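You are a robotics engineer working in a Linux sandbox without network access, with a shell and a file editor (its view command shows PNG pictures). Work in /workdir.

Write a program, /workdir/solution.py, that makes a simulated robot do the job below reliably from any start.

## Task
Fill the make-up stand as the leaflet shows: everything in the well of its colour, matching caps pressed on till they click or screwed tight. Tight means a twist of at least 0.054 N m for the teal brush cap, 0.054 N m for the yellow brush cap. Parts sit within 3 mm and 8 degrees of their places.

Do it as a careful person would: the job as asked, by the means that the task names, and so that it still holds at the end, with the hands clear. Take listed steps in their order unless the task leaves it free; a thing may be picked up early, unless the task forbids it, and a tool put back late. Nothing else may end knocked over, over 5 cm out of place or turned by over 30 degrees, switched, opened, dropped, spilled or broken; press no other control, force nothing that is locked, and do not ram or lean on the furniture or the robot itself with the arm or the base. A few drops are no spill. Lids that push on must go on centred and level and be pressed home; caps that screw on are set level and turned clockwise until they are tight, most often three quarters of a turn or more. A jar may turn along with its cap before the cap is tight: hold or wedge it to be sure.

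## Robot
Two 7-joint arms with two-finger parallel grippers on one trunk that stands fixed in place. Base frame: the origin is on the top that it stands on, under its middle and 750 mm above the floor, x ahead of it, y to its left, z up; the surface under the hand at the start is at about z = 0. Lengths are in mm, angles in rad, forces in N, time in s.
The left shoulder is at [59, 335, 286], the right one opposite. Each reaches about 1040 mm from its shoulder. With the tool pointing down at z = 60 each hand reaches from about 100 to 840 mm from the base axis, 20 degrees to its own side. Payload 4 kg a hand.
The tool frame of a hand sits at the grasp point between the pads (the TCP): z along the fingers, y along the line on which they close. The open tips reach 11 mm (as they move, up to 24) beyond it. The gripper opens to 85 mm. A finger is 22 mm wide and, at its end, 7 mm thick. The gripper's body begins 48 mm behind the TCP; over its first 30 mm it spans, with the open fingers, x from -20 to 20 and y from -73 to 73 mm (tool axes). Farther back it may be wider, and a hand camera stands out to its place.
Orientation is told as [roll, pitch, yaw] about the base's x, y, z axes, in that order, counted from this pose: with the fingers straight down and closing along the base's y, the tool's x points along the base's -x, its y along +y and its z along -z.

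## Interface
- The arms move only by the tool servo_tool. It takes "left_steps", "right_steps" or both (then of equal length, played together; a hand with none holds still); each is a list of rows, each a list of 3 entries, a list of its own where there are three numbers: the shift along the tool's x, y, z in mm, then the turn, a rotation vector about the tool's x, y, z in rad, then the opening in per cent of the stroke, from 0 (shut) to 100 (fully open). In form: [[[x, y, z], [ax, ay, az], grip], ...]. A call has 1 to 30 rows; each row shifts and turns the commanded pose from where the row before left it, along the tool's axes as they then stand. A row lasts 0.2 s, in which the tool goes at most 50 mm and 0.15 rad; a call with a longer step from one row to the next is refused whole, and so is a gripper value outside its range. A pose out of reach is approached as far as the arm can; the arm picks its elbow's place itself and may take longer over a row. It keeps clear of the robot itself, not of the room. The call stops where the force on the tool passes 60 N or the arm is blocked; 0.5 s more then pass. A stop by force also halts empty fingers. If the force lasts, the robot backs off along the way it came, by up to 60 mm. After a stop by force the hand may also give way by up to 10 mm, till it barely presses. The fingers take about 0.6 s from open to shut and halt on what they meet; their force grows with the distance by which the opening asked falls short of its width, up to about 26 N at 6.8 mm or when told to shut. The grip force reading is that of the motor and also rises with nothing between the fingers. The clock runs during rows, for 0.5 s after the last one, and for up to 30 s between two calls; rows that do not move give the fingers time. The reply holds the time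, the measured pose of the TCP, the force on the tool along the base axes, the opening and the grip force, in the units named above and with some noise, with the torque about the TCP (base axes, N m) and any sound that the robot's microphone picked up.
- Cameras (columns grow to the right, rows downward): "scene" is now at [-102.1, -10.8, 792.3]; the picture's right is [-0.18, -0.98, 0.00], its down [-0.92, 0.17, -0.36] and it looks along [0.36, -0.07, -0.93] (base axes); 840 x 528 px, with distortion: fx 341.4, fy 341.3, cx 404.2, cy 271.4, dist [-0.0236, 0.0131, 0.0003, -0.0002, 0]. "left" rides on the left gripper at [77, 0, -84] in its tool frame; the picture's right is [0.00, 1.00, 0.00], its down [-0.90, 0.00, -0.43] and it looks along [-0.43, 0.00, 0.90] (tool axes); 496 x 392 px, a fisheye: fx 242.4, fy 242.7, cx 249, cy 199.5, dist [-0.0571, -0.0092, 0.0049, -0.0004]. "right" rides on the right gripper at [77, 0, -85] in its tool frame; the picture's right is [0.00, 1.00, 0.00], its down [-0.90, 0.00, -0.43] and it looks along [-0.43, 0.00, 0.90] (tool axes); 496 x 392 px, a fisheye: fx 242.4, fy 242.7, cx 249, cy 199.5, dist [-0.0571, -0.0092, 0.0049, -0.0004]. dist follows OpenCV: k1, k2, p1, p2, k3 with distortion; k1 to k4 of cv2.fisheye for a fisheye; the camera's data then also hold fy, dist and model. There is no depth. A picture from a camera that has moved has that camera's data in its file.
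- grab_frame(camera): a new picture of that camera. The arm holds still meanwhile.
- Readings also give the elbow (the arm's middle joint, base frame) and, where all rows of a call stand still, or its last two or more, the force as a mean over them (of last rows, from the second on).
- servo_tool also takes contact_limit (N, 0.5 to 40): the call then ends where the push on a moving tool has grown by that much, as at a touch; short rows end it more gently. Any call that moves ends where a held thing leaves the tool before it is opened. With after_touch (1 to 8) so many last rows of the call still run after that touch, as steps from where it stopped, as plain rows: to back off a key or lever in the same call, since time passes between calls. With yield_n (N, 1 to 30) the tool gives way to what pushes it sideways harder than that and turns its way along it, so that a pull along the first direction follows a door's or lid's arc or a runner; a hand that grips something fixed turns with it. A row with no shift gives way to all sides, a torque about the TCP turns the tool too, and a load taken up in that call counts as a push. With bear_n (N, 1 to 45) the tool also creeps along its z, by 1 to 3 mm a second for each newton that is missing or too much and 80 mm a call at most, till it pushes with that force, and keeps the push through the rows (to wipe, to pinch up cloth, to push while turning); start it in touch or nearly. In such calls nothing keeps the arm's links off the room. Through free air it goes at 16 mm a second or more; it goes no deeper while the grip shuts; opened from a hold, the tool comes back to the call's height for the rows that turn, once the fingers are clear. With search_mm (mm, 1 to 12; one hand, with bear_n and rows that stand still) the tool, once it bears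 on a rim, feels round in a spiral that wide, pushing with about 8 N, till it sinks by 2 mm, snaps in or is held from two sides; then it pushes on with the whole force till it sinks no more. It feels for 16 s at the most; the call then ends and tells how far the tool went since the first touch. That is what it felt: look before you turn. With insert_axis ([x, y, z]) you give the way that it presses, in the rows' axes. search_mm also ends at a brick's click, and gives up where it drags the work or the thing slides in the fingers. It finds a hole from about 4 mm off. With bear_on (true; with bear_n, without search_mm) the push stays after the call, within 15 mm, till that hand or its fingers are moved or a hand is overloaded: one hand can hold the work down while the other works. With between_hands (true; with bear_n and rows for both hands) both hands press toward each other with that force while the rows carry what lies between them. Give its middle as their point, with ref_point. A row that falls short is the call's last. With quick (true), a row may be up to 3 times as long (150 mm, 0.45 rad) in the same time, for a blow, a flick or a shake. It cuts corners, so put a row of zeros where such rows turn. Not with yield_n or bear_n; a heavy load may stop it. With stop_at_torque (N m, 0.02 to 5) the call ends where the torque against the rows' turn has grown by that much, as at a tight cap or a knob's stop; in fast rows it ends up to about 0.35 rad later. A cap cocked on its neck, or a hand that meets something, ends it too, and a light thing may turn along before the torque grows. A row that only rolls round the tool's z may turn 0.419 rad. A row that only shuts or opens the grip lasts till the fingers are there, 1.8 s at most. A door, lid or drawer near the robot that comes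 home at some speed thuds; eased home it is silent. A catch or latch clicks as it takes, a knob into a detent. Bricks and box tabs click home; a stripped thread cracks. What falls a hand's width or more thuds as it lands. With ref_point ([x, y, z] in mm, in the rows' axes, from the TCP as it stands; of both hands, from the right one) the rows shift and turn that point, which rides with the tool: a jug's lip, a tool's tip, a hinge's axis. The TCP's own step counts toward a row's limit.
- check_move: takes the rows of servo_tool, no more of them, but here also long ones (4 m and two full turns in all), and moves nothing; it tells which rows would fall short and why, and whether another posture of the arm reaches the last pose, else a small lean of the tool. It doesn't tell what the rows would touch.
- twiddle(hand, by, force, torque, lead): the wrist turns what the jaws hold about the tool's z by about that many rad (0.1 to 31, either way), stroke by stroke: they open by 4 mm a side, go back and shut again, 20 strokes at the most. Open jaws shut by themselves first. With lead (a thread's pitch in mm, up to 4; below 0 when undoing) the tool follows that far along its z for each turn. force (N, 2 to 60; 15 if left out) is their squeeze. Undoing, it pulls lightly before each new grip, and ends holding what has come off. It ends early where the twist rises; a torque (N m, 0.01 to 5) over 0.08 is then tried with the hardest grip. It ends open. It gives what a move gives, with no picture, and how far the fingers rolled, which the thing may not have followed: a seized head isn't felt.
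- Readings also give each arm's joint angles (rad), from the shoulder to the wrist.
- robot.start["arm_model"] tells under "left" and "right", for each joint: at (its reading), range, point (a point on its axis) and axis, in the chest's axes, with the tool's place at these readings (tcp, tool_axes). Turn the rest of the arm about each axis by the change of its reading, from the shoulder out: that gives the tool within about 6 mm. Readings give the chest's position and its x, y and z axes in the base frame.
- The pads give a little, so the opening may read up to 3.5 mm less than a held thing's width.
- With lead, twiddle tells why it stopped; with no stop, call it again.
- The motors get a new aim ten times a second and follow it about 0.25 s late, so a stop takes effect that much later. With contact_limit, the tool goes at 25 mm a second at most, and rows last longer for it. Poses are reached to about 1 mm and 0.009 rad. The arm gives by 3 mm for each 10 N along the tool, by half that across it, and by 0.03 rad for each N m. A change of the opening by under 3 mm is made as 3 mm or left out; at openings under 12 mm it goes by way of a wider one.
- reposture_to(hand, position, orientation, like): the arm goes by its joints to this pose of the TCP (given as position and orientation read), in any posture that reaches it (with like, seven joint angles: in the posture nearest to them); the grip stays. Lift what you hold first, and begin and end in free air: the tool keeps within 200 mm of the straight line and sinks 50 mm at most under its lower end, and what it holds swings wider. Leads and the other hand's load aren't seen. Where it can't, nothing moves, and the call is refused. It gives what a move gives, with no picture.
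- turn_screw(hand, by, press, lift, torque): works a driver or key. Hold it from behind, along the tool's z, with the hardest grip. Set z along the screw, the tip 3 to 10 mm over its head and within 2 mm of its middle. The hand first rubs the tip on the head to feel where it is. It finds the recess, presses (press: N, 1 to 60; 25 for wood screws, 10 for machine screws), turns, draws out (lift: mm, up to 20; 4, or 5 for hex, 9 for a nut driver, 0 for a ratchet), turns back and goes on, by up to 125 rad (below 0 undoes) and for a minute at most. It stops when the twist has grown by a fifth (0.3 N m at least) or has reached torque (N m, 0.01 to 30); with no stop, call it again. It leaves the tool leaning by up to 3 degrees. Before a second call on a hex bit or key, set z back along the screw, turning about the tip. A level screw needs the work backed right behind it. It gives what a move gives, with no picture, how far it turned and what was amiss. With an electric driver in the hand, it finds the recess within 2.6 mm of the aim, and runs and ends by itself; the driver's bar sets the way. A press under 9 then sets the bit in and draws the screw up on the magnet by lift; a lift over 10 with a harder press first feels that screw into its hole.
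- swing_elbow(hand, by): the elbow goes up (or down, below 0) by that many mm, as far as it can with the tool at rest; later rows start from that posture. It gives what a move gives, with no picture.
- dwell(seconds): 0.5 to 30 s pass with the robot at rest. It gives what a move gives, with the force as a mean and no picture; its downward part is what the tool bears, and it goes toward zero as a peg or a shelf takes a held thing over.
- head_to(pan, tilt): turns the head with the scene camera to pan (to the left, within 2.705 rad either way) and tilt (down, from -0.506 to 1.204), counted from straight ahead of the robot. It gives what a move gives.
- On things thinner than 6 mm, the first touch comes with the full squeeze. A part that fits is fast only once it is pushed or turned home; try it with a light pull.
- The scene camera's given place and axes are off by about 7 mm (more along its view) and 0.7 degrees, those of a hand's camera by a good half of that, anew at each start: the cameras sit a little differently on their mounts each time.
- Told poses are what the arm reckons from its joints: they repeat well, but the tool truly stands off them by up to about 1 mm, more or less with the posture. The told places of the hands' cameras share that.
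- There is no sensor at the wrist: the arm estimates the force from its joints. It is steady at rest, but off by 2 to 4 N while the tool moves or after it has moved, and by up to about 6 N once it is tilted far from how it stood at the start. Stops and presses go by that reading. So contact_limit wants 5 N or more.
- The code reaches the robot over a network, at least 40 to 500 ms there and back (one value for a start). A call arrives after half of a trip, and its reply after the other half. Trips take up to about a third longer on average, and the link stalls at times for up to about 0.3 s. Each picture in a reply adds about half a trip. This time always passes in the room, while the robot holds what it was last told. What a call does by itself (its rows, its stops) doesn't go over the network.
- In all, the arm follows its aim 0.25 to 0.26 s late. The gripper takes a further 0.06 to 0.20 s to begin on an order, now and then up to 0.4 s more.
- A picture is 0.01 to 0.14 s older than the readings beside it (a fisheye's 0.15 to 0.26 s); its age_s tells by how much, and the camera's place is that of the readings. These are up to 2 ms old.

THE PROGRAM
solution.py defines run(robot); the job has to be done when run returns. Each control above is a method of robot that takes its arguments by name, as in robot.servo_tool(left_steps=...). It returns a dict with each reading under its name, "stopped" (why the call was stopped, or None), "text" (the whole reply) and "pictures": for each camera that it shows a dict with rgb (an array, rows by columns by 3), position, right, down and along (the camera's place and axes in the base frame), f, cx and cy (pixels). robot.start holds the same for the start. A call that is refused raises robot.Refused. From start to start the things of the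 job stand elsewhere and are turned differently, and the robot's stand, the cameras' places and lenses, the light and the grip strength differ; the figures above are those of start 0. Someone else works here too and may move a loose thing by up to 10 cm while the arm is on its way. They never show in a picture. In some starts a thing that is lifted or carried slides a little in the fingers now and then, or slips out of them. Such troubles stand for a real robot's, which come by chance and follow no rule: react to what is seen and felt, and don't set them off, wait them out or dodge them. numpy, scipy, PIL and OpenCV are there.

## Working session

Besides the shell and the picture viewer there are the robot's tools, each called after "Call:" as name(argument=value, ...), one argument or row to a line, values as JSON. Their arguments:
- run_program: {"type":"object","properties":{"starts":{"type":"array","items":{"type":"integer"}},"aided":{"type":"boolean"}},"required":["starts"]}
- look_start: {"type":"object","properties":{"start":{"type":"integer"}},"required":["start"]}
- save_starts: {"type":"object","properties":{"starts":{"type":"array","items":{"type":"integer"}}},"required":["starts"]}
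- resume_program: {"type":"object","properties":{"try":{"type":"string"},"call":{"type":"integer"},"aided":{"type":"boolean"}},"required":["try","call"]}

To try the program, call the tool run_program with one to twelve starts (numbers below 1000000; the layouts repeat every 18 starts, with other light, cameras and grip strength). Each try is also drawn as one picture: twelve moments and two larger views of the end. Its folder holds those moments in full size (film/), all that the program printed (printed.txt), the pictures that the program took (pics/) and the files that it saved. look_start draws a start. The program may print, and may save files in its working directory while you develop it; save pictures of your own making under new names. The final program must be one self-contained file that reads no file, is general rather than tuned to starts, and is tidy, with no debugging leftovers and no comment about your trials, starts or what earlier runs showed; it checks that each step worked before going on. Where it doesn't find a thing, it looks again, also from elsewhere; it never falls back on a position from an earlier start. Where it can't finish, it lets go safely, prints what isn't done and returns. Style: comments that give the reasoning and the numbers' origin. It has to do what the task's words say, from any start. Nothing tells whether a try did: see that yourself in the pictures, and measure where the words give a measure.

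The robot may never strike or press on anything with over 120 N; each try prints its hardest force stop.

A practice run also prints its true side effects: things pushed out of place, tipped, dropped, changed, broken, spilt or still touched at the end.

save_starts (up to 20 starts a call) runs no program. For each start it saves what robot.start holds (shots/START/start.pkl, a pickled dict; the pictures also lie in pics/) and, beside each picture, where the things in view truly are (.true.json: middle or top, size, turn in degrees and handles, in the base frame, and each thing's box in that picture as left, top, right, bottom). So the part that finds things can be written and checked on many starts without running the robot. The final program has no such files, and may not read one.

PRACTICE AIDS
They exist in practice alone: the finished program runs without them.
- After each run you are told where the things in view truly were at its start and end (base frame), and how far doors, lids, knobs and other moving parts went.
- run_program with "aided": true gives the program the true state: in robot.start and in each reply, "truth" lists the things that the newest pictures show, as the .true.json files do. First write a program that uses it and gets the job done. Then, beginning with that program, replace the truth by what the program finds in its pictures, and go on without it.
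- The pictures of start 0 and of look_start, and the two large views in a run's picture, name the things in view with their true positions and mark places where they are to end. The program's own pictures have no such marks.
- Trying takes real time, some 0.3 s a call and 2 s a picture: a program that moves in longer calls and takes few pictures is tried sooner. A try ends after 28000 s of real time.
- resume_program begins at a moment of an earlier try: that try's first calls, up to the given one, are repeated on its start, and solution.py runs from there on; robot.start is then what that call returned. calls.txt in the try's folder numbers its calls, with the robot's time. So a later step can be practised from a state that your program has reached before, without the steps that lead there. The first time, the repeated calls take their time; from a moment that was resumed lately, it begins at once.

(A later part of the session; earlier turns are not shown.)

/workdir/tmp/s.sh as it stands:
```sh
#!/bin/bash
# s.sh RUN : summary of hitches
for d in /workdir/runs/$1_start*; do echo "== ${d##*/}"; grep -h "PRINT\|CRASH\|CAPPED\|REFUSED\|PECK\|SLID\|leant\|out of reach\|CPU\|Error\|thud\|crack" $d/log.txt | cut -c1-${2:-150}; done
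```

Call:
run_program(
  starts=[33,27,25,22,24,28],
  aided=true,
)

```text
start 33: the program ran to its end; ended at 1108 s after 394 calls; force stops 0; side effects: none; picture: runs/026_start33/film.png
truly, at the start (base frame, mm): make-up stand middle [218.0, -77.0, 15.0], turned 20.0 degrees; pink lipstick middle [104.0, 127.0, 9.0], turned -83.0 degrees; red lipstick middle [158.0, 267.0, 44.0], turned -111.0 degrees; purple lipstick middle [288.0, 204.0, 44.0], turned 123.0 degrees; orange lipstick middle [305.0, 243.0, 44.0], turned 125.0 degrees; teal nail polish middle [234.0, 336.0, 14.0], turned -75.0 degrees; yellow nail polish middle [414.0, 213.0, 14.0], turned -172.0 degrees; blue blusher brush middle [335.0, 160.0, 65.0], turned 90.0 degrees; pink lipstick cap middle [254.0, -311.0, 30.0], turned 101.0 degrees; red lipstick cap middle [164.0, -216.0, 30.0], turned 20.0 degrees; purple lipstick cap middle [343.0, -227.0, 30.0], turned 96.0 degrees; orange lipstick cap middle [225.0, -371.0, 30.0], turned 155.0 degrees; teal brush cap middle [196.0, -211.0, 18.0], turned -44.0 degrees; yellow brush cap middle [341.0, -382.0, 18.0], turned 90.0 degrees; make-up stand leaflet middle [503.0, -56.0, 133.0], turned -82.0 degrees; make-up stand parts board middle [260.0, 190.0, 16.0], turned -90.0 degrees
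truly, at the end (base frame, mm): make-up stand middle [218.0, -77.0, 15.0], turned 20.0 degrees; pink lipstick middle [154.0, -123.0, 50.0], turned -78.0 degrees; red lipstick middle [202.0, -107.0, 50.0], turned -76.0 degrees; purple lipstick middle [249.0, -90.0, 50.0], turned 103.0 degrees; orange lipstick middle [296.0, -73.0, 50.0], turned 124.0 degrees; teal nail polish middle [154.0, -64.0, 39.0], turned -162.0 degrees; yellow nail polish middle [259.0, -27.0, 39.0], turned 109.0 degrees; blue blusher brush middle [204.0, -38.0, 71.0], turned 151.0 degrees; pink lipstick cap middle [154.0, -123.0, 72.0], turned 112.0 degrees; red lipstick cap middle [202.0, -107.0, 72.0], turned 19.0 degrees; purple lipstick cap middle [249.0, -90.0, 72.0], turned 85.0 degrees; orange lipstick cap middle [296.0, -73.0, 72.0], turned 152.0 degrees; teal brush cap middle [154.0, -64.0, 60.0], turned -127.0 degrees; yellow brush cap middle [259.0, -27.0, 60.0], turned -16.0 degrees; make-up stand leaflet middle [503.0, -56.0, 133.0], turned -82.0 degrees; make-up stand fittings board middle [260.0, -310.0, 17.0], turned -90.0 degrees
truly, parts that move: trolley castor turns from 0 (shut) to 360 (open) degrees: 0 at the start, 0 to 0 on the way, 0 at the end; trolley wheel turns from 0 (shut) to 360 (open) degrees: 0 at the start, 0 to 0 on the way, 0 at the end; top white drawer unit drawer slides from 0 (shut) to 475 (open) mm: 0 at the start, 0 to 0 on the way, 0 at the end
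done 13 hitches 3

start 27: the program ran to its end; ended at 955 s after 342 calls; force stops 0; side effects: none; picture: runs/026_start27/film.png
truly, at the start (base frame, mm): make-up stand middle [267.0, 1.0, 15.0], turned -74.0 degrees; pink lipstick middle [378.0, 162.0, 44.0], turned 96.0 degrees; red lipstick middle [271.0, 198.0, 44.0], turned -61.0 degrees; purple lipstick middle [386.0, 258.0, 44.0], turned 104.0 degrees; orange lipstick middle [315.0, 162.0, 44.0], turned 134.0 degrees; teal nail polish middle [379.0, 315.0, 33.0], turned 47.0 degrees; yellow nail polish middle [203.0, 238.0, 33.0], turned 121.0 degrees; blue blusher brush middle [385.0, 210.0, 65.0], turned 90.0 degrees; pink lipstick cap middle [343.0, -163.0, 30.0], turned -155.0 degrees; red lipstick cap middle [303.0, -258.0, 30.0], turned -42.0 degrees; purple lipstick cap middle [261.0, -346.0, 30.0], turned -170.0 degrees; orange lipstick cap middle [172.0, -199.0, 10.0], turned -87.0 degrees; teal brush cap middle [172.0, -269.0, 10.0], turned 179.0 degrees; yellow brush cap middle [392.0, -243.0, 18.0], turned -127.0 degrees; make-up stand leaflet middle [547.0, -64.0, 133.0], turned -96.0 degrees; make-up stand fittings board middle [310.0, -260.0, 17.0], turned -90.0 degrees
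truly, at the end (base frame, mm): make-up stand middle [267.0, 1.0, 15.0], turned -74.0 degrees; pink lipstick middle [225.0, 68.0, 50.0], turned 89.0 degrees; red lipstick middle [239.0, 19.0, 50.0], turned -76.0 degrees; purple lipstick middle [251.0, -29.0, 50.0], turned 109.0 degrees; orange lipstick middle [266.0, -76.0, 50.0], turned 136.0 degrees; teal nail polish middle [284.0, 64.0, 39.0], turned 14.0 degrees; yellow nail polish middle [315.0, -43.0, 39.0], turned 105.0 degrees; blue blusher brush middle [306.0, 13.0, 71.0], turned -145.0 degrees; pink lipstick cap middle [225.0, 68.0, 72.0], turned -149.0 degrees; red lipstick cap middle [239.0, 19.0, 72.0], turned -28.0 degrees; purple lipstick cap middle [251.0, -29.0, 72.0], turned -170.0 degrees; orange lipstick cap middle [266.0, -76.0, 72.0], turned 22.0 degrees; teal brush cap middle [284.0, 64.0, 60.0], turned -67.0 degrees; yellow brush cap middle [315.0, -43.0, 60.0], turned 101.0 degrees; make-up stand fittings board middle [310.0, -260.0, 17.0], turned -90.0 degrees; make-up stand leaflet middle [547.0, -64.0, 133.0], turned -96.0 degrees
truly, parts that move: trolley castor turns from 0 (shut) to 360 (open) degrees: 0 at the start, 0 to 0 on the way, 0 at the end; top white drawer unit drawer slides from 0 (shut) to 475 (open) mm: 0 at the start, 0 to 0 on the way, 0 at the end; trolley wheel turns from 0 (shut) to 360 (open) degrees: 0 at the start, 0 to 0 on the way, 0 at the end
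done 13 hitches 1

start 25: the program ran to its end; ended at 1043 s after 354 calls; force stops 0; side effects: none; picture: runs/026_start25/film.png
truly, at the start (base frame, mm): make-up stand middle [288.0, 6.0, 15.0], turned -87.0 degrees; pink lipstick middle [357.0, 256.0, 44.0], turned 45.0 degrees; red lipstick middle [164.0, 324.0, 9.0], turned -90.0 degrees; purple lipstick middle [370.0, 332.0, 44.0], turned 88.0 degrees; orange lipstick middle [265.0, 252.0, 44.0], turned 126.0 degrees; teal nail polish middle [204.0, 234.0, 33.0], turned 77.0 degrees; yellow nail polish middle [332.0, 199.0, 33.0], turned -107.0 degrees; blue blusher brush middle [385.0, 210.0, 65.0], turned 90.0 degrees; pink lipstick cap middle [329.0, -356.0, 30.0], turned 107.0 degrees; red lipstick cap middle [409.0, -322.0, 30.0], turned 86.0 degrees; purple lipstick cap middle [328.0, -136.0, 10.0], turned -4.0 degrees; orange lipstick cap middle [366.0, -318.0, 30.0], turned 103.0 degrees; teal brush cap middle [234.0, -237.0, 18.0], turned 138.0 degrees; yellow brush cap middle [221.0, -170.0, 18.0], turned 59.0 degrees; make-up stand leaflet middle [556.0, -18.0, 133.0], turned -82.0 degrees; make-up stand parts board middle [310.0, 240.0, 16.0], turned -90.0 degrees
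truly, at the end (base frame, mm): make-up stand middle [288.0, 6.0, 15.0], turned -87.0 degrees; pink lipstick middle [262.0, 80.0, 50.0], turned 44.0 degrees; red lipstick middle [264.0, 29.0, 50.0], turned -177.0 degrees; purple lipstick middle [266.0, -20.0, 50.0], turned 90.0 degrees; orange lipstick middle [269.0, -71.0, 50.0], turned 129.0 degrees; teal nail polish middle [318.0, 64.0, 39.0], turned 91.0 degrees; yellow nail polish middle [324.0, -48.0, 39.0], turned -87.0 degrees; blue blusher brush middle [329.0, 8.0, 71.0], turned -154.0 degrees; pink lipstick cap middle [262.0, 80.0, 72.0], turned 105.0 degrees; red lipstick cap middle [264.0, 29.0, 72.0], turned 113.0 degrees; purple lipstick cap middle [266.0, -20.0, 72.0], turned 3.0 degrees; orange lipstick cap middle [269.0, -71.0, 72.0], turned 112.0 degrees; teal brush cap middle [318.0, 64.0, 60.0], turned -177.0 degrees; yellow brush cap middle [324.0, -48.0, 60.0], turned -24.0 degrees; make-up stand fittings board middle [310.0, -260.0, 17.0], turned -90.0 degrees; make-up stand leaflet middle [556.0, -18.0, 133.0], turned -82.0 degrees
truly, parts that move: trolley castor turns from 0 (shut) to 360 (open) degrees: 0 at the start, 0 to 0 on the way, 0 at the end; top white drawer unit drawer slides from 0 (shut) to 475 (open) mm: 0 at the start, 0 to 0 on the way, 0 at the end; trolley wheel turns from 0 (shut) to 360 (open) degrees: 0 at the start, 0 to 0 on the way, 0 at the end
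done 13 hitches 0

start 22: the program ran to its end; ended at 1351 s after 441 calls; force stops 0; side effects: trolley was pushed out of place; lint roller was pushed out of place; picture: runs/026_start22/film.png
truly, at the start (base frame, mm): make-up stand middle [281.0, 5.0, 15.0], turned 150.0 degrees; pink lipstick middle [272.0, 201.0, 44.0], turned 153.0 degrees; red lipstick middle [285.0, 387.0, 9.0], turned 1.0 degrees; purple lipstick middle [395.0, 293.0, 44.0], turned -173.0 degrees; orange lipstick middle [159.0, 284.0, 9.0], turned -86.0 degrees; teal nail polish middle [350.0, 373.0, 14.0], turned -142.0 degrees; yellow nail polish middle [242.0, 246.0, 33.0], turned 85.0 degrees; blue blusher brush middle [385.0, 210.0, 65.0], turned 90.0 degrees; pink lipstick cap middle [442.0, -350.0, 10.0], turned -91.0 degrees; red lipstick cap middle [381.0, -300.0, 30.0], turned 85.0 degrees; purple lipstick cap middle [443.0, -280.0, 10.0], turned -101.0 degrees; orange lipstick cap middle [390.0, -216.0, 30.0], turned 33.0 degrees; teal brush cap middle [221.0, -332.0, 18.0], turned -114.0 degrees; yellow brush cap middle [344.0, -171.0, 18.0], turned -55.0 degrees; make-up stand leaflet middle [525.0, -6.0, 133.0], turned -91.0 degrees; make-up stand parts board middle [310.0, 240.0, 16.0], turned -90.0 degrees
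truly, at the end (base frame, mm): make-up stand middle [281.0, 5.0, 15.0], turned 150.0 degrees; pink lipstick middle [356.0, -13.0, 50.0], turned 124.0 degrees; red lipstick middle [314.0, 12.0, 50.0], turned 80.0 degrees; purple lipstick middle [271.0, 37.0, 50.0], turned -156.0 degrees; orange lipstick middle [227.0, 63.0, 50.0], turned -45.0 degrees; teal nail polish middle [313.0, -52.0, 39.0], turned -31.0 degrees; yellow nail polish middle [215.0, 4.0, 39.0], turned 58.0 degrees; blue blusher brush middle [260.0, -31.0, 71.0], turned 96.0 degrees; pink lipstick cap middle [356.0, -13.0, 72.0], turned 164.0 degrees; red lipstick cap middle [314.0, 12.0, 72.0], turned 89.0 degrees; purple lipstick cap middle [271.0, 37.0, 72.0], turned 45.0 degrees; orange lipstick cap middle [227.0, 63.0, 72.0], turned 48.0 degrees; teal brush cap middle [313.0, -52.0, 60.0], turned -81.0 degrees; yellow brush cap middle [215.0, 4.0, 60.0], turned -33.0 degrees; make-up stand leaflet middle [525.0, -6.0, 133.0], turned -91.0 degrees; make-up stand parts board middle [310.0, 240.0, 16.0], turned -90.0 degrees
truly, parts that move: trolley castor turns from 0 (shut) to 360 (open) degrees: -0 at the start, -0 to 150.8 on the way, 85.1 at the end; trolley wheel turns from 0 (shut) to 360 (open) degrees: -0 at the start, -820.6 to 147 on the way, 147 at the end; top white drawer unit drawer slides from 0 (shut) to 475 (open) mm: 0 at the start, 0 to 0 on the way, 0 at the end
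done 13 hitches 2

start 24: the program ran to its end; ended at 1293 s after 426 calls; force stops 0; side effects: none; picture: runs/026_start24/film.png
truly, at the start (base frame, mm): make-up stand middle [261.0, -14.0, 15.0], turned 13.0 degrees; pink lipstick middle [414.0, 339.0, 44.0], turned 138.0 degrees; red lipstick middle [346.0, 271.0, 44.0], turned -138.0 degrees; purple lipstick middle [343.0, 335.0, 44.0], turned 3.0 degrees; orange lipstick middle [228.0, 336.0, 44.0], turned -87.0 degrees; teal nail polish middle [267.0, 223.0, 33.0], turned 115.0 degrees; yellow nail polish middle [286.0, 384.0, 14.0], turned 172.0 degrees; blue blusher brush middle [385.0, 210.0, 65.0], turned 90.0 degrees; pink lipstick cap middle [358.0, -248.0, 30.0], turned -172.0 degrees; red lipstick cap middle [304.0, -134.0, 10.0], turned -175.0 degrees; purple lipstick cap middle [412.0, -283.0, 30.0], turned 22.0 degrees; orange lipstick cap middle [315.0, -252.0, 30.0], turned -121.0 degrees; teal brush cap middle [384.0, -387.0, 12.0], turned -3.0 degrees; yellow brush cap middle [262.0, -294.0, 18.0], turned 126.0 degrees; make-up stand leaflet middle [545.0, 10.0, 133.0], turned -91.0 degrees; make-up stand parts board middle [310.0, 240.0, 16.0], turned -90.0 degrees
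truly, at the end (base frame, mm): make-up stand middle [261.0, -14.0, 15.0], turned 13.0 degrees; pink lipstick middle [193.0, -52.0, 50.0], turned -111.0 degrees; red lipstick middle [241.0, -42.0, 50.0], turned -179.0 degrees; purple lipstick middle [290.0, -30.0, 50.0], turned 1.0 degrees; orange lipstick middle [339.0, -17.0, 50.0], turned -96.0 degrees; teal nail polish middle [199.0, 6.0, 39.0], turned 102.0 degrees; yellow nail polish middle [308.0, 32.0, 39.0], turned -168.0 degrees; blue blusher brush middle [251.0, 27.0, 71.0], turned 83.0 degrees; pink lipstick cap middle [193.0, -52.0, 72.0], turned 178.0 degrees; red lipstick cap middle [241.0, -42.0, 72.0], turned 163.0 degrees; purple lipstick cap middle [290.0, -30.0, 72.0], turned 21.0 degrees; orange lipstick cap middle [339.0, -17.0, 72.0], turned -100.0 degrees; teal brush cap middle [199.0, 6.0, 60.0], turned -148.0 degrees; yellow brush cap middle [308.0, 32.0, 60.0], turned 179.0 degrees; make-up stand leaflet middle [545.0, 10.0, 133.0], turned -91.0 degrees; make-up stand fittings board middle [310.0, -260.0, 17.0], turned -90.0 degrees
truly, parts that move: trolley castor turns from 0 (shut) to 360 (open) degrees: 0 at the start, 0 to 0 on the way, 0 at the end; top white drawer unit drawer slides from 0 (shut) to 475 (open) mm: 0 at the start, 0 to 0 on the way, 0 at the end; trolley wheel turns from 0 (shut) to 360 (open) degrees: 0 at the start, 0 to 0 on the way, 0 at the end
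done 13 hitches 5

start 28: the program ran to its end; ended at 938 s after 326 calls; force stops 0; side effects: none; picture: runs/026_start28/film.png
truly, at the start (base frame, mm): make-up stand middle [260.0, -16.0, 15.0], turned 98.0 degrees; pink lipstick middle [281.0, 163.0, 44.0], turned 36.0 degrees; red lipstick middle [156.0, 243.0, 9.0], turned -92.0 degrees; purple lipstick middle [322.0, 210.0, 44.0], turned 33.0 degrees; orange lipstick middle [267.0, 223.0, 44.0], turned 62.0 degrees; teal nail polish middle [357.0, 333.0, 33.0], turned -55.0 degrees; yellow nail polish middle [380.0, 265.0, 33.0], turned -6.0 degrees; blue blusher brush middle [385.0, 210.0, 65.0], turned 90.0 degrees; pink lipstick cap middle [234.0, -266.0, 30.0], turned -51.0 degrees; red lipstick cap middle [443.0, -306.0, 10.0], turned -101.0 degrees; purple lipstick cap middle [391.0, -322.0, 30.0], turned 57.0 degrees; orange lipstick cap middle [293.0, -184.0, 30.0], turned -135.0 degrees; teal brush cap middle [312.0, -248.0, 18.0], turned -136.0 degrees; yellow brush cap middle [223.0, -194.0, 18.0], turned -36.0 degrees; make-up stand leaflet middle [557.0, 14.0, 133.0], turned -90.0 degrees; make-up stand parts board middle [310.0, 240.0, 16.0], turned -90.0 degrees
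truly, at the end (base frame, mm): make-up stand middle [260.0, -16.0, 15.0], turned 98.0 degrees; pink lipstick middle [293.0, -88.0, 50.0], turned 32.0 degrees; red lipstick middle [286.0, -37.0, 50.0], turned -78.0 degrees; purple lipstick middle [279.0, 12.0, 50.0], turned 33.0 degrees; orange lipstick middle [272.0, 61.0, 50.0], turned 131.0 degrees; teal nail polish middle [234.0, -77.0, 39.0], turned -84.0 degrees; yellow nail polish middle [218.0, 34.0, 39.0], turned 7.0 degrees; blue blusher brush middle [219.0, -23.0, 71.0], turned -129.0 degrees; pink lipstick cap middle [293.0, -88.0, 72.0], turned -55.0 degrees; red lipstick cap middle [286.0, -37.0, 72.0], turned 69.0 degrees; purple lipstick cap middle [279.0, 12.0, 72.0], turned 12.0 degrees; orange lipstick cap middle [272.0, 61.0, 72.0], turned -140.0 degrees; teal brush cap middle [234.0, -77.0, 60.0], turned -32.0 degrees; yellow brush cap middle [218.0, 34.0, 60.0], turned -70.0 degrees; make-up stand fittings board middle [310.0, -260.0, 17.0], turned -90.0 degrees; dark brown hand towel middle [488.0, -551.0, 13.0], its own corners [[571.0, -684.0, 3.0], [286.0, -584.0, 4.0], [336.0, -633.0, 4.0], [550.0, -709.0, 9.0]], 27% lying open
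truly, parts that move: trolley castor turns from 0 (shut) to 360 (open) degrees: 0 at the start, 0 to 0 on the way, 0 at the end; trolley wheel turns from 0 (shut) to 360 (open) degrees: 0 at the start, 0 to 0 on the way, 0 at the end; top white drawer unit drawer slides from 0 (shut) to 475 (open) mm: 0 at the start, 0 to 0 on the way, 0 at the end
done 13 hitches 0
```

```bash
cd /workdir && tmp/s.sh 026 && cat tmp/mv.py && python3 tmp/mv.py 026 -v 2>&1 | head -40
```

```text
== 026_start22
   96.0 PRINT nail polish: the teal nail polish may have been moved
  179.9 PRINT nail polish: the fingers shut to 30.5 mm, not on the teal nail polish
  743.5 REFUSED reposture_to it found no way there; nothing moved left [[0.108, -0.164, -0.361, 1.749, 0.604, 0.719, -1.194], [1.278, 0.815, 0.072, 1.
  746.1 REFUSED reposture_to it found no way there; nothing moved left [[0.072, -0.742, -0.106, 1.787, 0.07, 1.1, -1.239], [1.278, 0.815, 0.072, 1.14,
 1350.1 PRINT The stand is filled.
 1350.1 CPU 135
== 026_start24
  194.4 PRINT nail polish: the fingers shut to 31.2 mm, not on the yellow nail polish
  244.8 PRINT nail polish: the fingers shut to 30.8 mm, not on the yellow nail polish
  342.9 PRINT nail polish: the yellow brush cap may have been moved
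  775.9 PRINT pink lipstick: the left arm stopped: stopped in row 9 (left hand): the held thing left the tool; the commanded pose is now the measured 
  778.8 PRINT lipstick: the pink lipstick is out of the hand
 1292.6 PRINT The stand is filled.
 1292.6 CPU 111
== 026_start25
  618.6 REFUSED reposture_to it found no way there; nothing moved left [[-1.121, -0.014, -1.878, 2.079, -0.316, 1.309, 0.162], [0.202, 0.4, 0.286, 1.6
  773.5 inhand purple lipstick cap SLID [-0.2  0.  -1.5] 4deg true [-1.  -0.2 -0.7] 90
 1042.9 PRINT The stand is filled.
 1042.9 CPU 76
== 026_start27
  200.7 inhand teal brush cap SLID [ 0.7  0.  -1.3] 8deg true [-0.8 -0.3 -1.2] 91
  403.8 REFUSED reposture_to it found no way there; nothing moved right [[0.641, -0.538, 0.227, 1.906, 0.115, 1.763, -0.424], [0.337, 0.298, -0.71, 2.
  777.3 PRINT lipstick cap: the stand may have been moved
  954.9 PRINT The stand is filled.
  954.9 CPU 75
== 026_start28
  937.4 PRINT The stand is filled.
  937.4 CPU 62
== 026_start33
  198.2 PRINT nail polish: the yellow nail polish points the other way
  224.3 REFUSED reposture_to it found no way there; nothing moved left [[-1.316, -0.175, -2.086, 1.838, -1.072, 1.042, -0.705], [-0.086, 0.157, -0.11,
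  259.8 PRINT nail polish: the pink lipstick cap may have been moved
  542.6 PRINT brush cap: the yellow brush cap may have been moved
 1107.4 PRINT The stand is filled.
 1107.4 CPU 87
"""what moved (boards, leaflet, trolley) and between which calls"""
from rp import *
for f in sorted(glob.glob(f'/workdir/runs/{sys.argv[1]}*/pics.pkl')):
    name=f.split('/')[-2];r=R(name);last={};L=open(r.dir+'/log.txt').read().split('\n')
    for e in r.P:
        for t in e['truth'] or []:
            n=t['name']
            if not any(w in n for w in ('board','leaflet','trolley')) and n!='make-up stand' or 'yaw' not in t: continue
            v=np.array([*t['centre'],t['yaw']])
            if n in last and abs(v-last[n][1]).max()>2.5:
                print(name,n[-14:],round(last[n][0]),round(e['t']),v-last[n][1])
                if '-v' in sys.argv and e['t']-last[n][0]<60 and n!='make-up stand':
                    for l in L:
                        if l and l.split()[0][0].isdigit() and last[n][0]<float(l.split()[0])<=e['t'] and any(w in l for w in ('feel','grip','PRINT')): print('    ',l[:130])
            last[n]=(e['t'],v)
```

View /workdir/runs/026_start22/film.png

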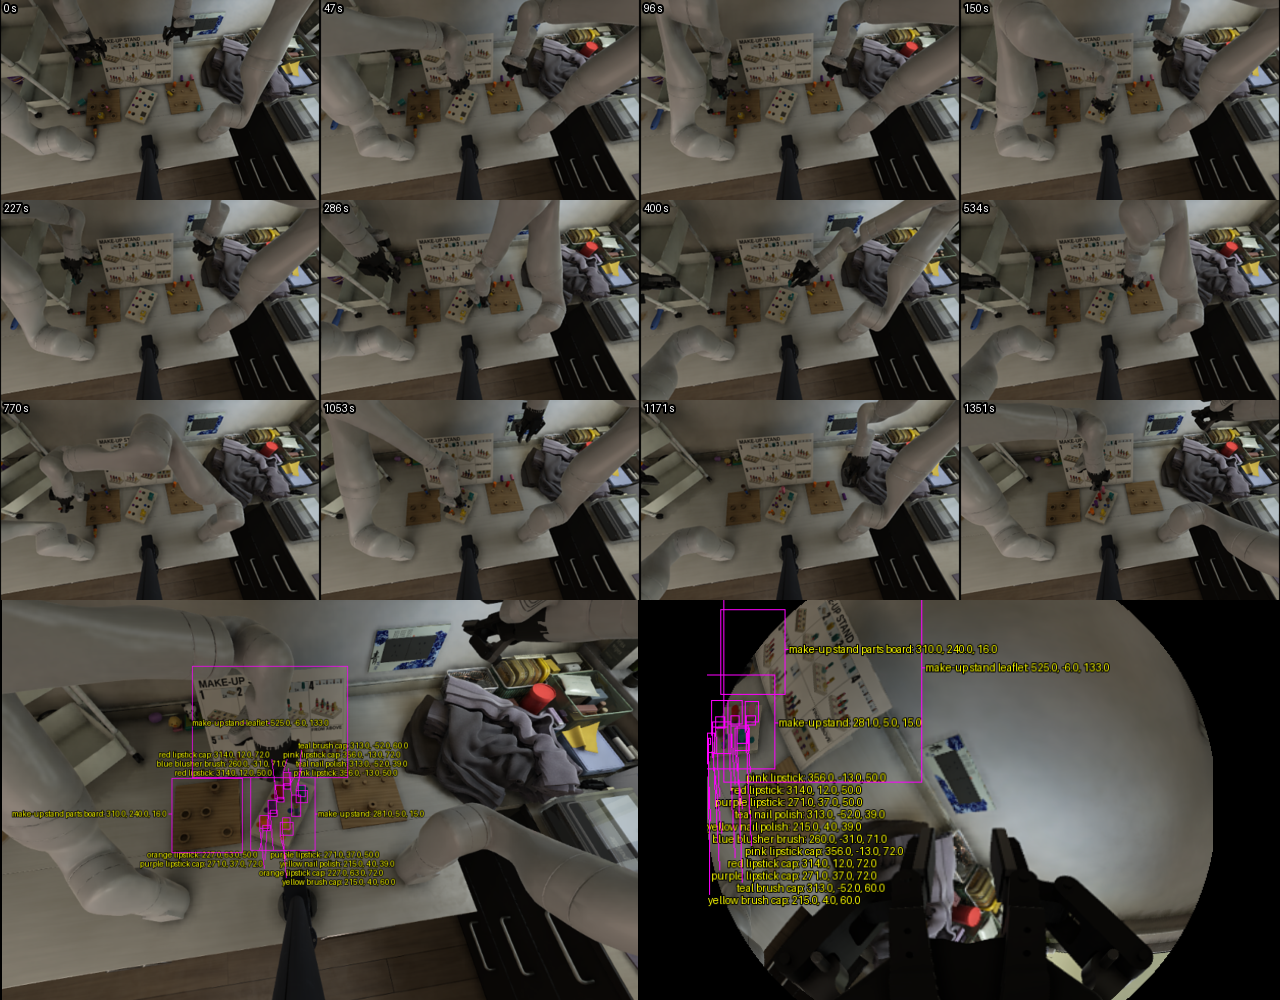

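```bash
cd /workdir && awk '$1>530 && $1<790' runs/026_start22/log.txt | grep -v "pic \|refit\|inhand\|LOSE" | cut -c1-260; grep ROOM runs/026_start22/log.txt
```

```text
  534.4 #160 r approach.lower.feel 24 [ 354.  -163.1   75.4] F [-1.1  0.2 -1.3] w 32.1
  534.4 ends yellow brush cap 0.69 1.68
  537.9 #162 r approach.lower.feel 11 [ 355.  -161.9   35. ] F [-2.8 -2.5 -0.7] w 32.1
  539.2 #163 r g.take.grip 2 [ 355.  -161.9   35. ] F [-3.2 -2.7 -0.5] w 20.5
  542.2 #164 r deliver.withdraw.move 11 [ 354.8 -162.7  176. ] F [-3.5 -0.3 -1. ] w 20.5
  549.2 #165 r carry.travel.move 30 [356.9  -0.4 212.5] F [-2.5 -0.5 -0.1] w 20.5 q [ 0.9  0.4  0.1  1.7 -0.1  1.   0.9]
  554.1 #166 r carry.travel.move 21 [358.2  96.  175.4] F [-3.7 -2.1 -0.6] w 20.5 q [ 0.7  0.7 -0.5  1.5  0.4  1.1  2.9]
  554.1 stand moved [-3.2  0.1] err [-1.2  1.9  0.1] tilt 0/0
  561.4 #168 r deliver.lay_down.feel 30 [357.9  97.7  32.9] F [-1.6 -1.1  0.2] w 20.5
  562.9 #169 r deliver.lay_down.feel 3 [358.6  97.9  26.4] F [-2.6 -0.1  0.7] w 20.5 stopped in row 3 (right hand): TOUCH
  564.4 #170 r lay_down.release.grip 2 [358.6  97.9  26.3] F [-2.2 -0.2 -0.1] w 31.6
  567.6 #171 r release.withdraw.move 12 [358.7  96.3 174.5] F [-2.6 -0.9 -1.4] w 31.6
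  567.6 PLAN 0.1s yellow brush cap [350.5  84.5  10.3] z[-0.5, -0.87, -0.03] left (55, 1) 0.2 25.0 -> None
  572.1 #172 r make_way.travel.move 17 [ 509.  -330.2  231.4] F [ 0.5 -2.2  0.5] w 31.6 q [-0.1  0.4 -0.1  1.6  0.   1.1  2.2]
  580.6 #173 l take.approach.travel.reposture 0 [331.5  51.4 172.7] F [ 1.1 -2.8 -0.8] w 40.0 q [ 1.2  0.6  0.   1.7  0.5  1.3 -2.5] miss 0.03
  582.1 #174 l approach.travel.move 4 [331.6  51.5 172.7] F [ 0.9 -2.9 -1.2] w 24.8 q [ 1.2  0.6  0.   1.7  0.5  1.3 -2.5]
  582.1 stand moved [ 1.7 -2.1] err [ 0.5 -0.2  0.1] tilt 0/0
  588.8 #176 l approach.lower.feel 27 [334.5  51.2  60.4] F [ 0.8 -1.7 -1.5] w 24.8
  588.8 ends yellow brush cap 1.68 2.67
  592.3 #178 l approach.lower.feel 11 [344.6  72.1  28.9] F [ 2.2 -1.7 -1.3] w 24.8
  593.8 #179 l g.take.grip 2 [344.6  72.   29. ] F [ 2.4 -1.9 -1. ] w 20.5
  596.8 #180 l deliver.withdraw.move 11 [344.8  71.4 175.2] F [ 2.3 -1.1 -2.7] w 20.5
  602.0 #181 l carry.travel.move 22 [225.6  19.4 189.6] F [-1.9  3.2  1.3] w 20.5 q [ 0.3  0.5  0.   2.3 -1.1  1.1 -0.4]
  602.0 stand moved [-0.7  1.8] err [-0.6  1.5  0.1] tilt 0/0
  606.8 #183 l insert.lower.feel 17 [225.5  22.1 121.3] F [-2.8  1.4  0.8] w 20.5
  614.4 #185 l insert.sink.feel 30 [225.5  22.   78.7] F [-2.5  1.9  1.4] w 20.5 stopped in row 30 (left hand): TOUCH
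  615.7 #186 l insert.release.grip 2 [225.8  23.1  78.5] F [-2.2  3.1  0.9] w 32.1
  618.7 #187 l release.withdraw.move 11 [242.6  50.5 181.9] F [-2.3  2.9  0.3] w 32.1
  622.9 #189 l make_way.travel.move 15 [386.7 227.2 247.7] F [-1.4  0.5  1. ] w 32.1 q [ 0.3  0.2  0.   1.9 -0.   1.1  0. ]
  626.2 #190 r approach.travel.move 13 [219.2   8.4 175.9] F [-1.7 -0.2 -2.1] w 49.7 q [ 0.8  0.3 -0.4  1.9  0.2  0.9  0.8]
  626.2 stand moved [-0.2 -1.3] err [-0.6 -0.2  0.1] tilt 0/0
  629.7 #192 r approach.lower.feel 11 [216.3   6.3 136.3] F [-2.4 -2.8 -2. ] w 49.7
  633.0 #194 r approach.lower.feel 11 [217.1   6.3  97. ] F [-1.   0.8 -2.4] w 49.7
  688.9 #195 r do_step.advance.screw_tight.twiddle 0 [215.1   4.2  92.1] F [-2.4 -0.9 -0.1] w 28.4 fingers rolled: 12.409 strokes: 6 stopped: the twist at the wrist rose to the torque asked for
  699.8 #196 r do_step.advance.screw_tight.twiddle 0 [215.1   4.   92. ] F [-2.8 -1.7 -2.1] w 28.1 fingers rolled: 0.052 strokes: 2 stopped: the twist at the wrist rose to the torque asked for
  701.3 #197 r advance.screw_tight.grip 2 [215.1   4.   92. ] F [-2.9 -1.9 -2. ] w 50.0
  703.8 #198 r do_step.withdraw.move 9 [216.3   5.4 175.7] F [-0.8 -0.4 -3. ] w 50.5
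  703.8 PLAN 11.0s red lipstick [284.  387.6   9.4] z[-0.03, 1.0, -0.0] right (114, 1) 0.2 31.0 -> [171.1 116.5   9.5] z[0.87, -0.5, 0.0]
  718.2 #199 l make_way.travel.move 12 [556.8 174.  374.9] F [-0.4  1.1 -1.4] w 32.1 q [ 0.4  0.1  0.1  1.6 -0.   0.9 -1.1]
  722.8 #200 r take.approach.travel.reposture 0 [285.4 354.4 174. ] F [-2.  -0.2 -1.4] w 50.0 q [ 1.2  0.8  0.   1.1 -0.3  0.8 -2.6] miss 0.03
  724.8 #201 r approach.travel.move 4 [285.3 354.4 174.4] F [-2.3  0.  -1.3] w 31.3 q [ 1.2  0.8  0.   1.1 -0.3  0.8 -2.6]
  731.0 #203 r approach.lower.feel 25 [284.9 355.8  63.9] F [-2.4 -0.9  0.9] w 31.3
  734.3 #205 r approach.lower.feel 11 [284.6 372.1  27.4] F [-1.4 -0.2  1.2] w 31.3
  735.8 #206 r g.take.grip 2 [284.6 372.   27.4] F [-2.2 -0.3  1. ] w 18.9
  739.2 #207 r deliver.withdraw.move 13 [251.  362.8 174.2] F [-2.3 -0.9  0.6] w 18.9
  743.5 #208 l travel.make_way.travel.reposture 0 [529.2 206.5 525.6] F [ 0.8 -0.9 -3.1] w 32.1 q [ 0.1 -0.2 -0.4  1.7  0.6  0.7 -1.2] miss 0.01
  743.5 REFUSED reposture_to it found no way there; nothing moved left [[0.108, -0.164, -0.361, 1.749, 0.604, 0.719, -1.194], [1.278, 0.815, 0.072, 1.14, -0.258, 0.805, -2.66]] [0.085, -1.308, 0.144, 1.82, -0.411, 1.493, -1.345]
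  746.1 #209 l make_way.travel.reposture.reposture 0 [303.6 289.6 584.6] F [-0.4  0.6 -2.5] w 32.1 q [ 0.1 -0.7 -0.1  1.8  0.1  1.1 -1.2] miss 0.03
  746.1 REFUSED reposture_to it found no way there; nothing moved left [[0.072, -0.742, -0.106, 1.787, 0.07, 1.1, -1.239], [1.278, 0.815, 0.072, 1.14, -0.258, 0.805, -2.662]] [0.085, -1.308, 0.144, 1.82, -0.411, 1.493, -1.345]
  749.7 #210 l travel.reposture.reposture.reposture 0 [185.9 275.4 581. ] F [ 0.7  1.5 -4.2] w 32.1 q [-0.8 -0.9  0.4  1.8 -0.8  1.8 -0.4] miss 0.89
  757.1 #211 l travel.reposture.reposture.reposture 0 [ 62.9 243.3 567.3] F [-1.5  1.6 -5.7] w 32.1 q [ 1.  -1.1 -0.6  1.8  0.4  1.5 -2.6] miss 1.24
  760.6 #212 l make_way.travel.reposture.reposture 0 [346.1 470.8 534.5] F [ 1.2 -1.7 -3.3] w 32.1 q [ 0.4 -0.7  0.4  1.9  0.4  1.  -1.9] miss 0.06
  764.0 #213 l make_way.travel.reposture.reposture 0 [ 40.7 822.7 357.6] F [ 1.9 -1.4 -0.7] w 32.1 q [ 0.  -0.5  1.4  1.9  0.5  0.6 -1.4] miss 0.04
  768.3 #214 l travel.make_way.travel.reposture 0 [224.3 748.9 233.1] F [-0.7 -0.7  0.1] w 32.1 q [ 1.3 -0.5  2.3  1.6  0.4  1.2 -1.4] miss 0.05
  769.8 #215 l make_way.travel.move 4 [224.4 748.9 233.1] F [-0.4 -0.5 -0.4] w 32.1 q [ 1.3 -0.5  2.3  1.6  0.4  1.2 -1.4]
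  771.9 #216 r lay_down.carry.travel.reposture 0 [354.8 313.5 272.8] F [-1.9  0.1 -0.6] w 18.9 q [ 1.1  0.7 -0.1  1.1 -0.   0.9 -2.3] miss 0.02
  777.1 #217 r carry.travel.reposture.reposture 0 [209.  209.8 181.3] F [ 0.1 -0.4 -1.4] w 18.9 q [ 1.2  0.7 -0.4  1.3  0.4  1.2 -0.8] miss 0.0
  781.9 #218 r carry.travel.reposture.reposture 0 [157.  124.5 174.1] F [ 0.3 -1.   0. ] w 18.9 q [ 1.2  0.7 -0.6  1.5  0.7  1.4  0.6] miss 0.0
  783.5 #219 r carry.travel.move 4 [157.1 124.5 174.3] F [ 0.  -1.5 -0.4] w 18.9 q [ 1.2  0.7 -0.6  1.5  0.7  1.4  0.6]
  783.5 stand moved [-1.2 -0.3] err [-1.6 -0.5  0.1] tilt 0/0
    0.0 ROOM [426.  -6.] [297. 423.] [305.9 235.1] [ 318.9 -262.7]
   62.6 ROOM [426.  -6.] [300. 426.] [310.2 240.2] [ 310.  -259.4]
```

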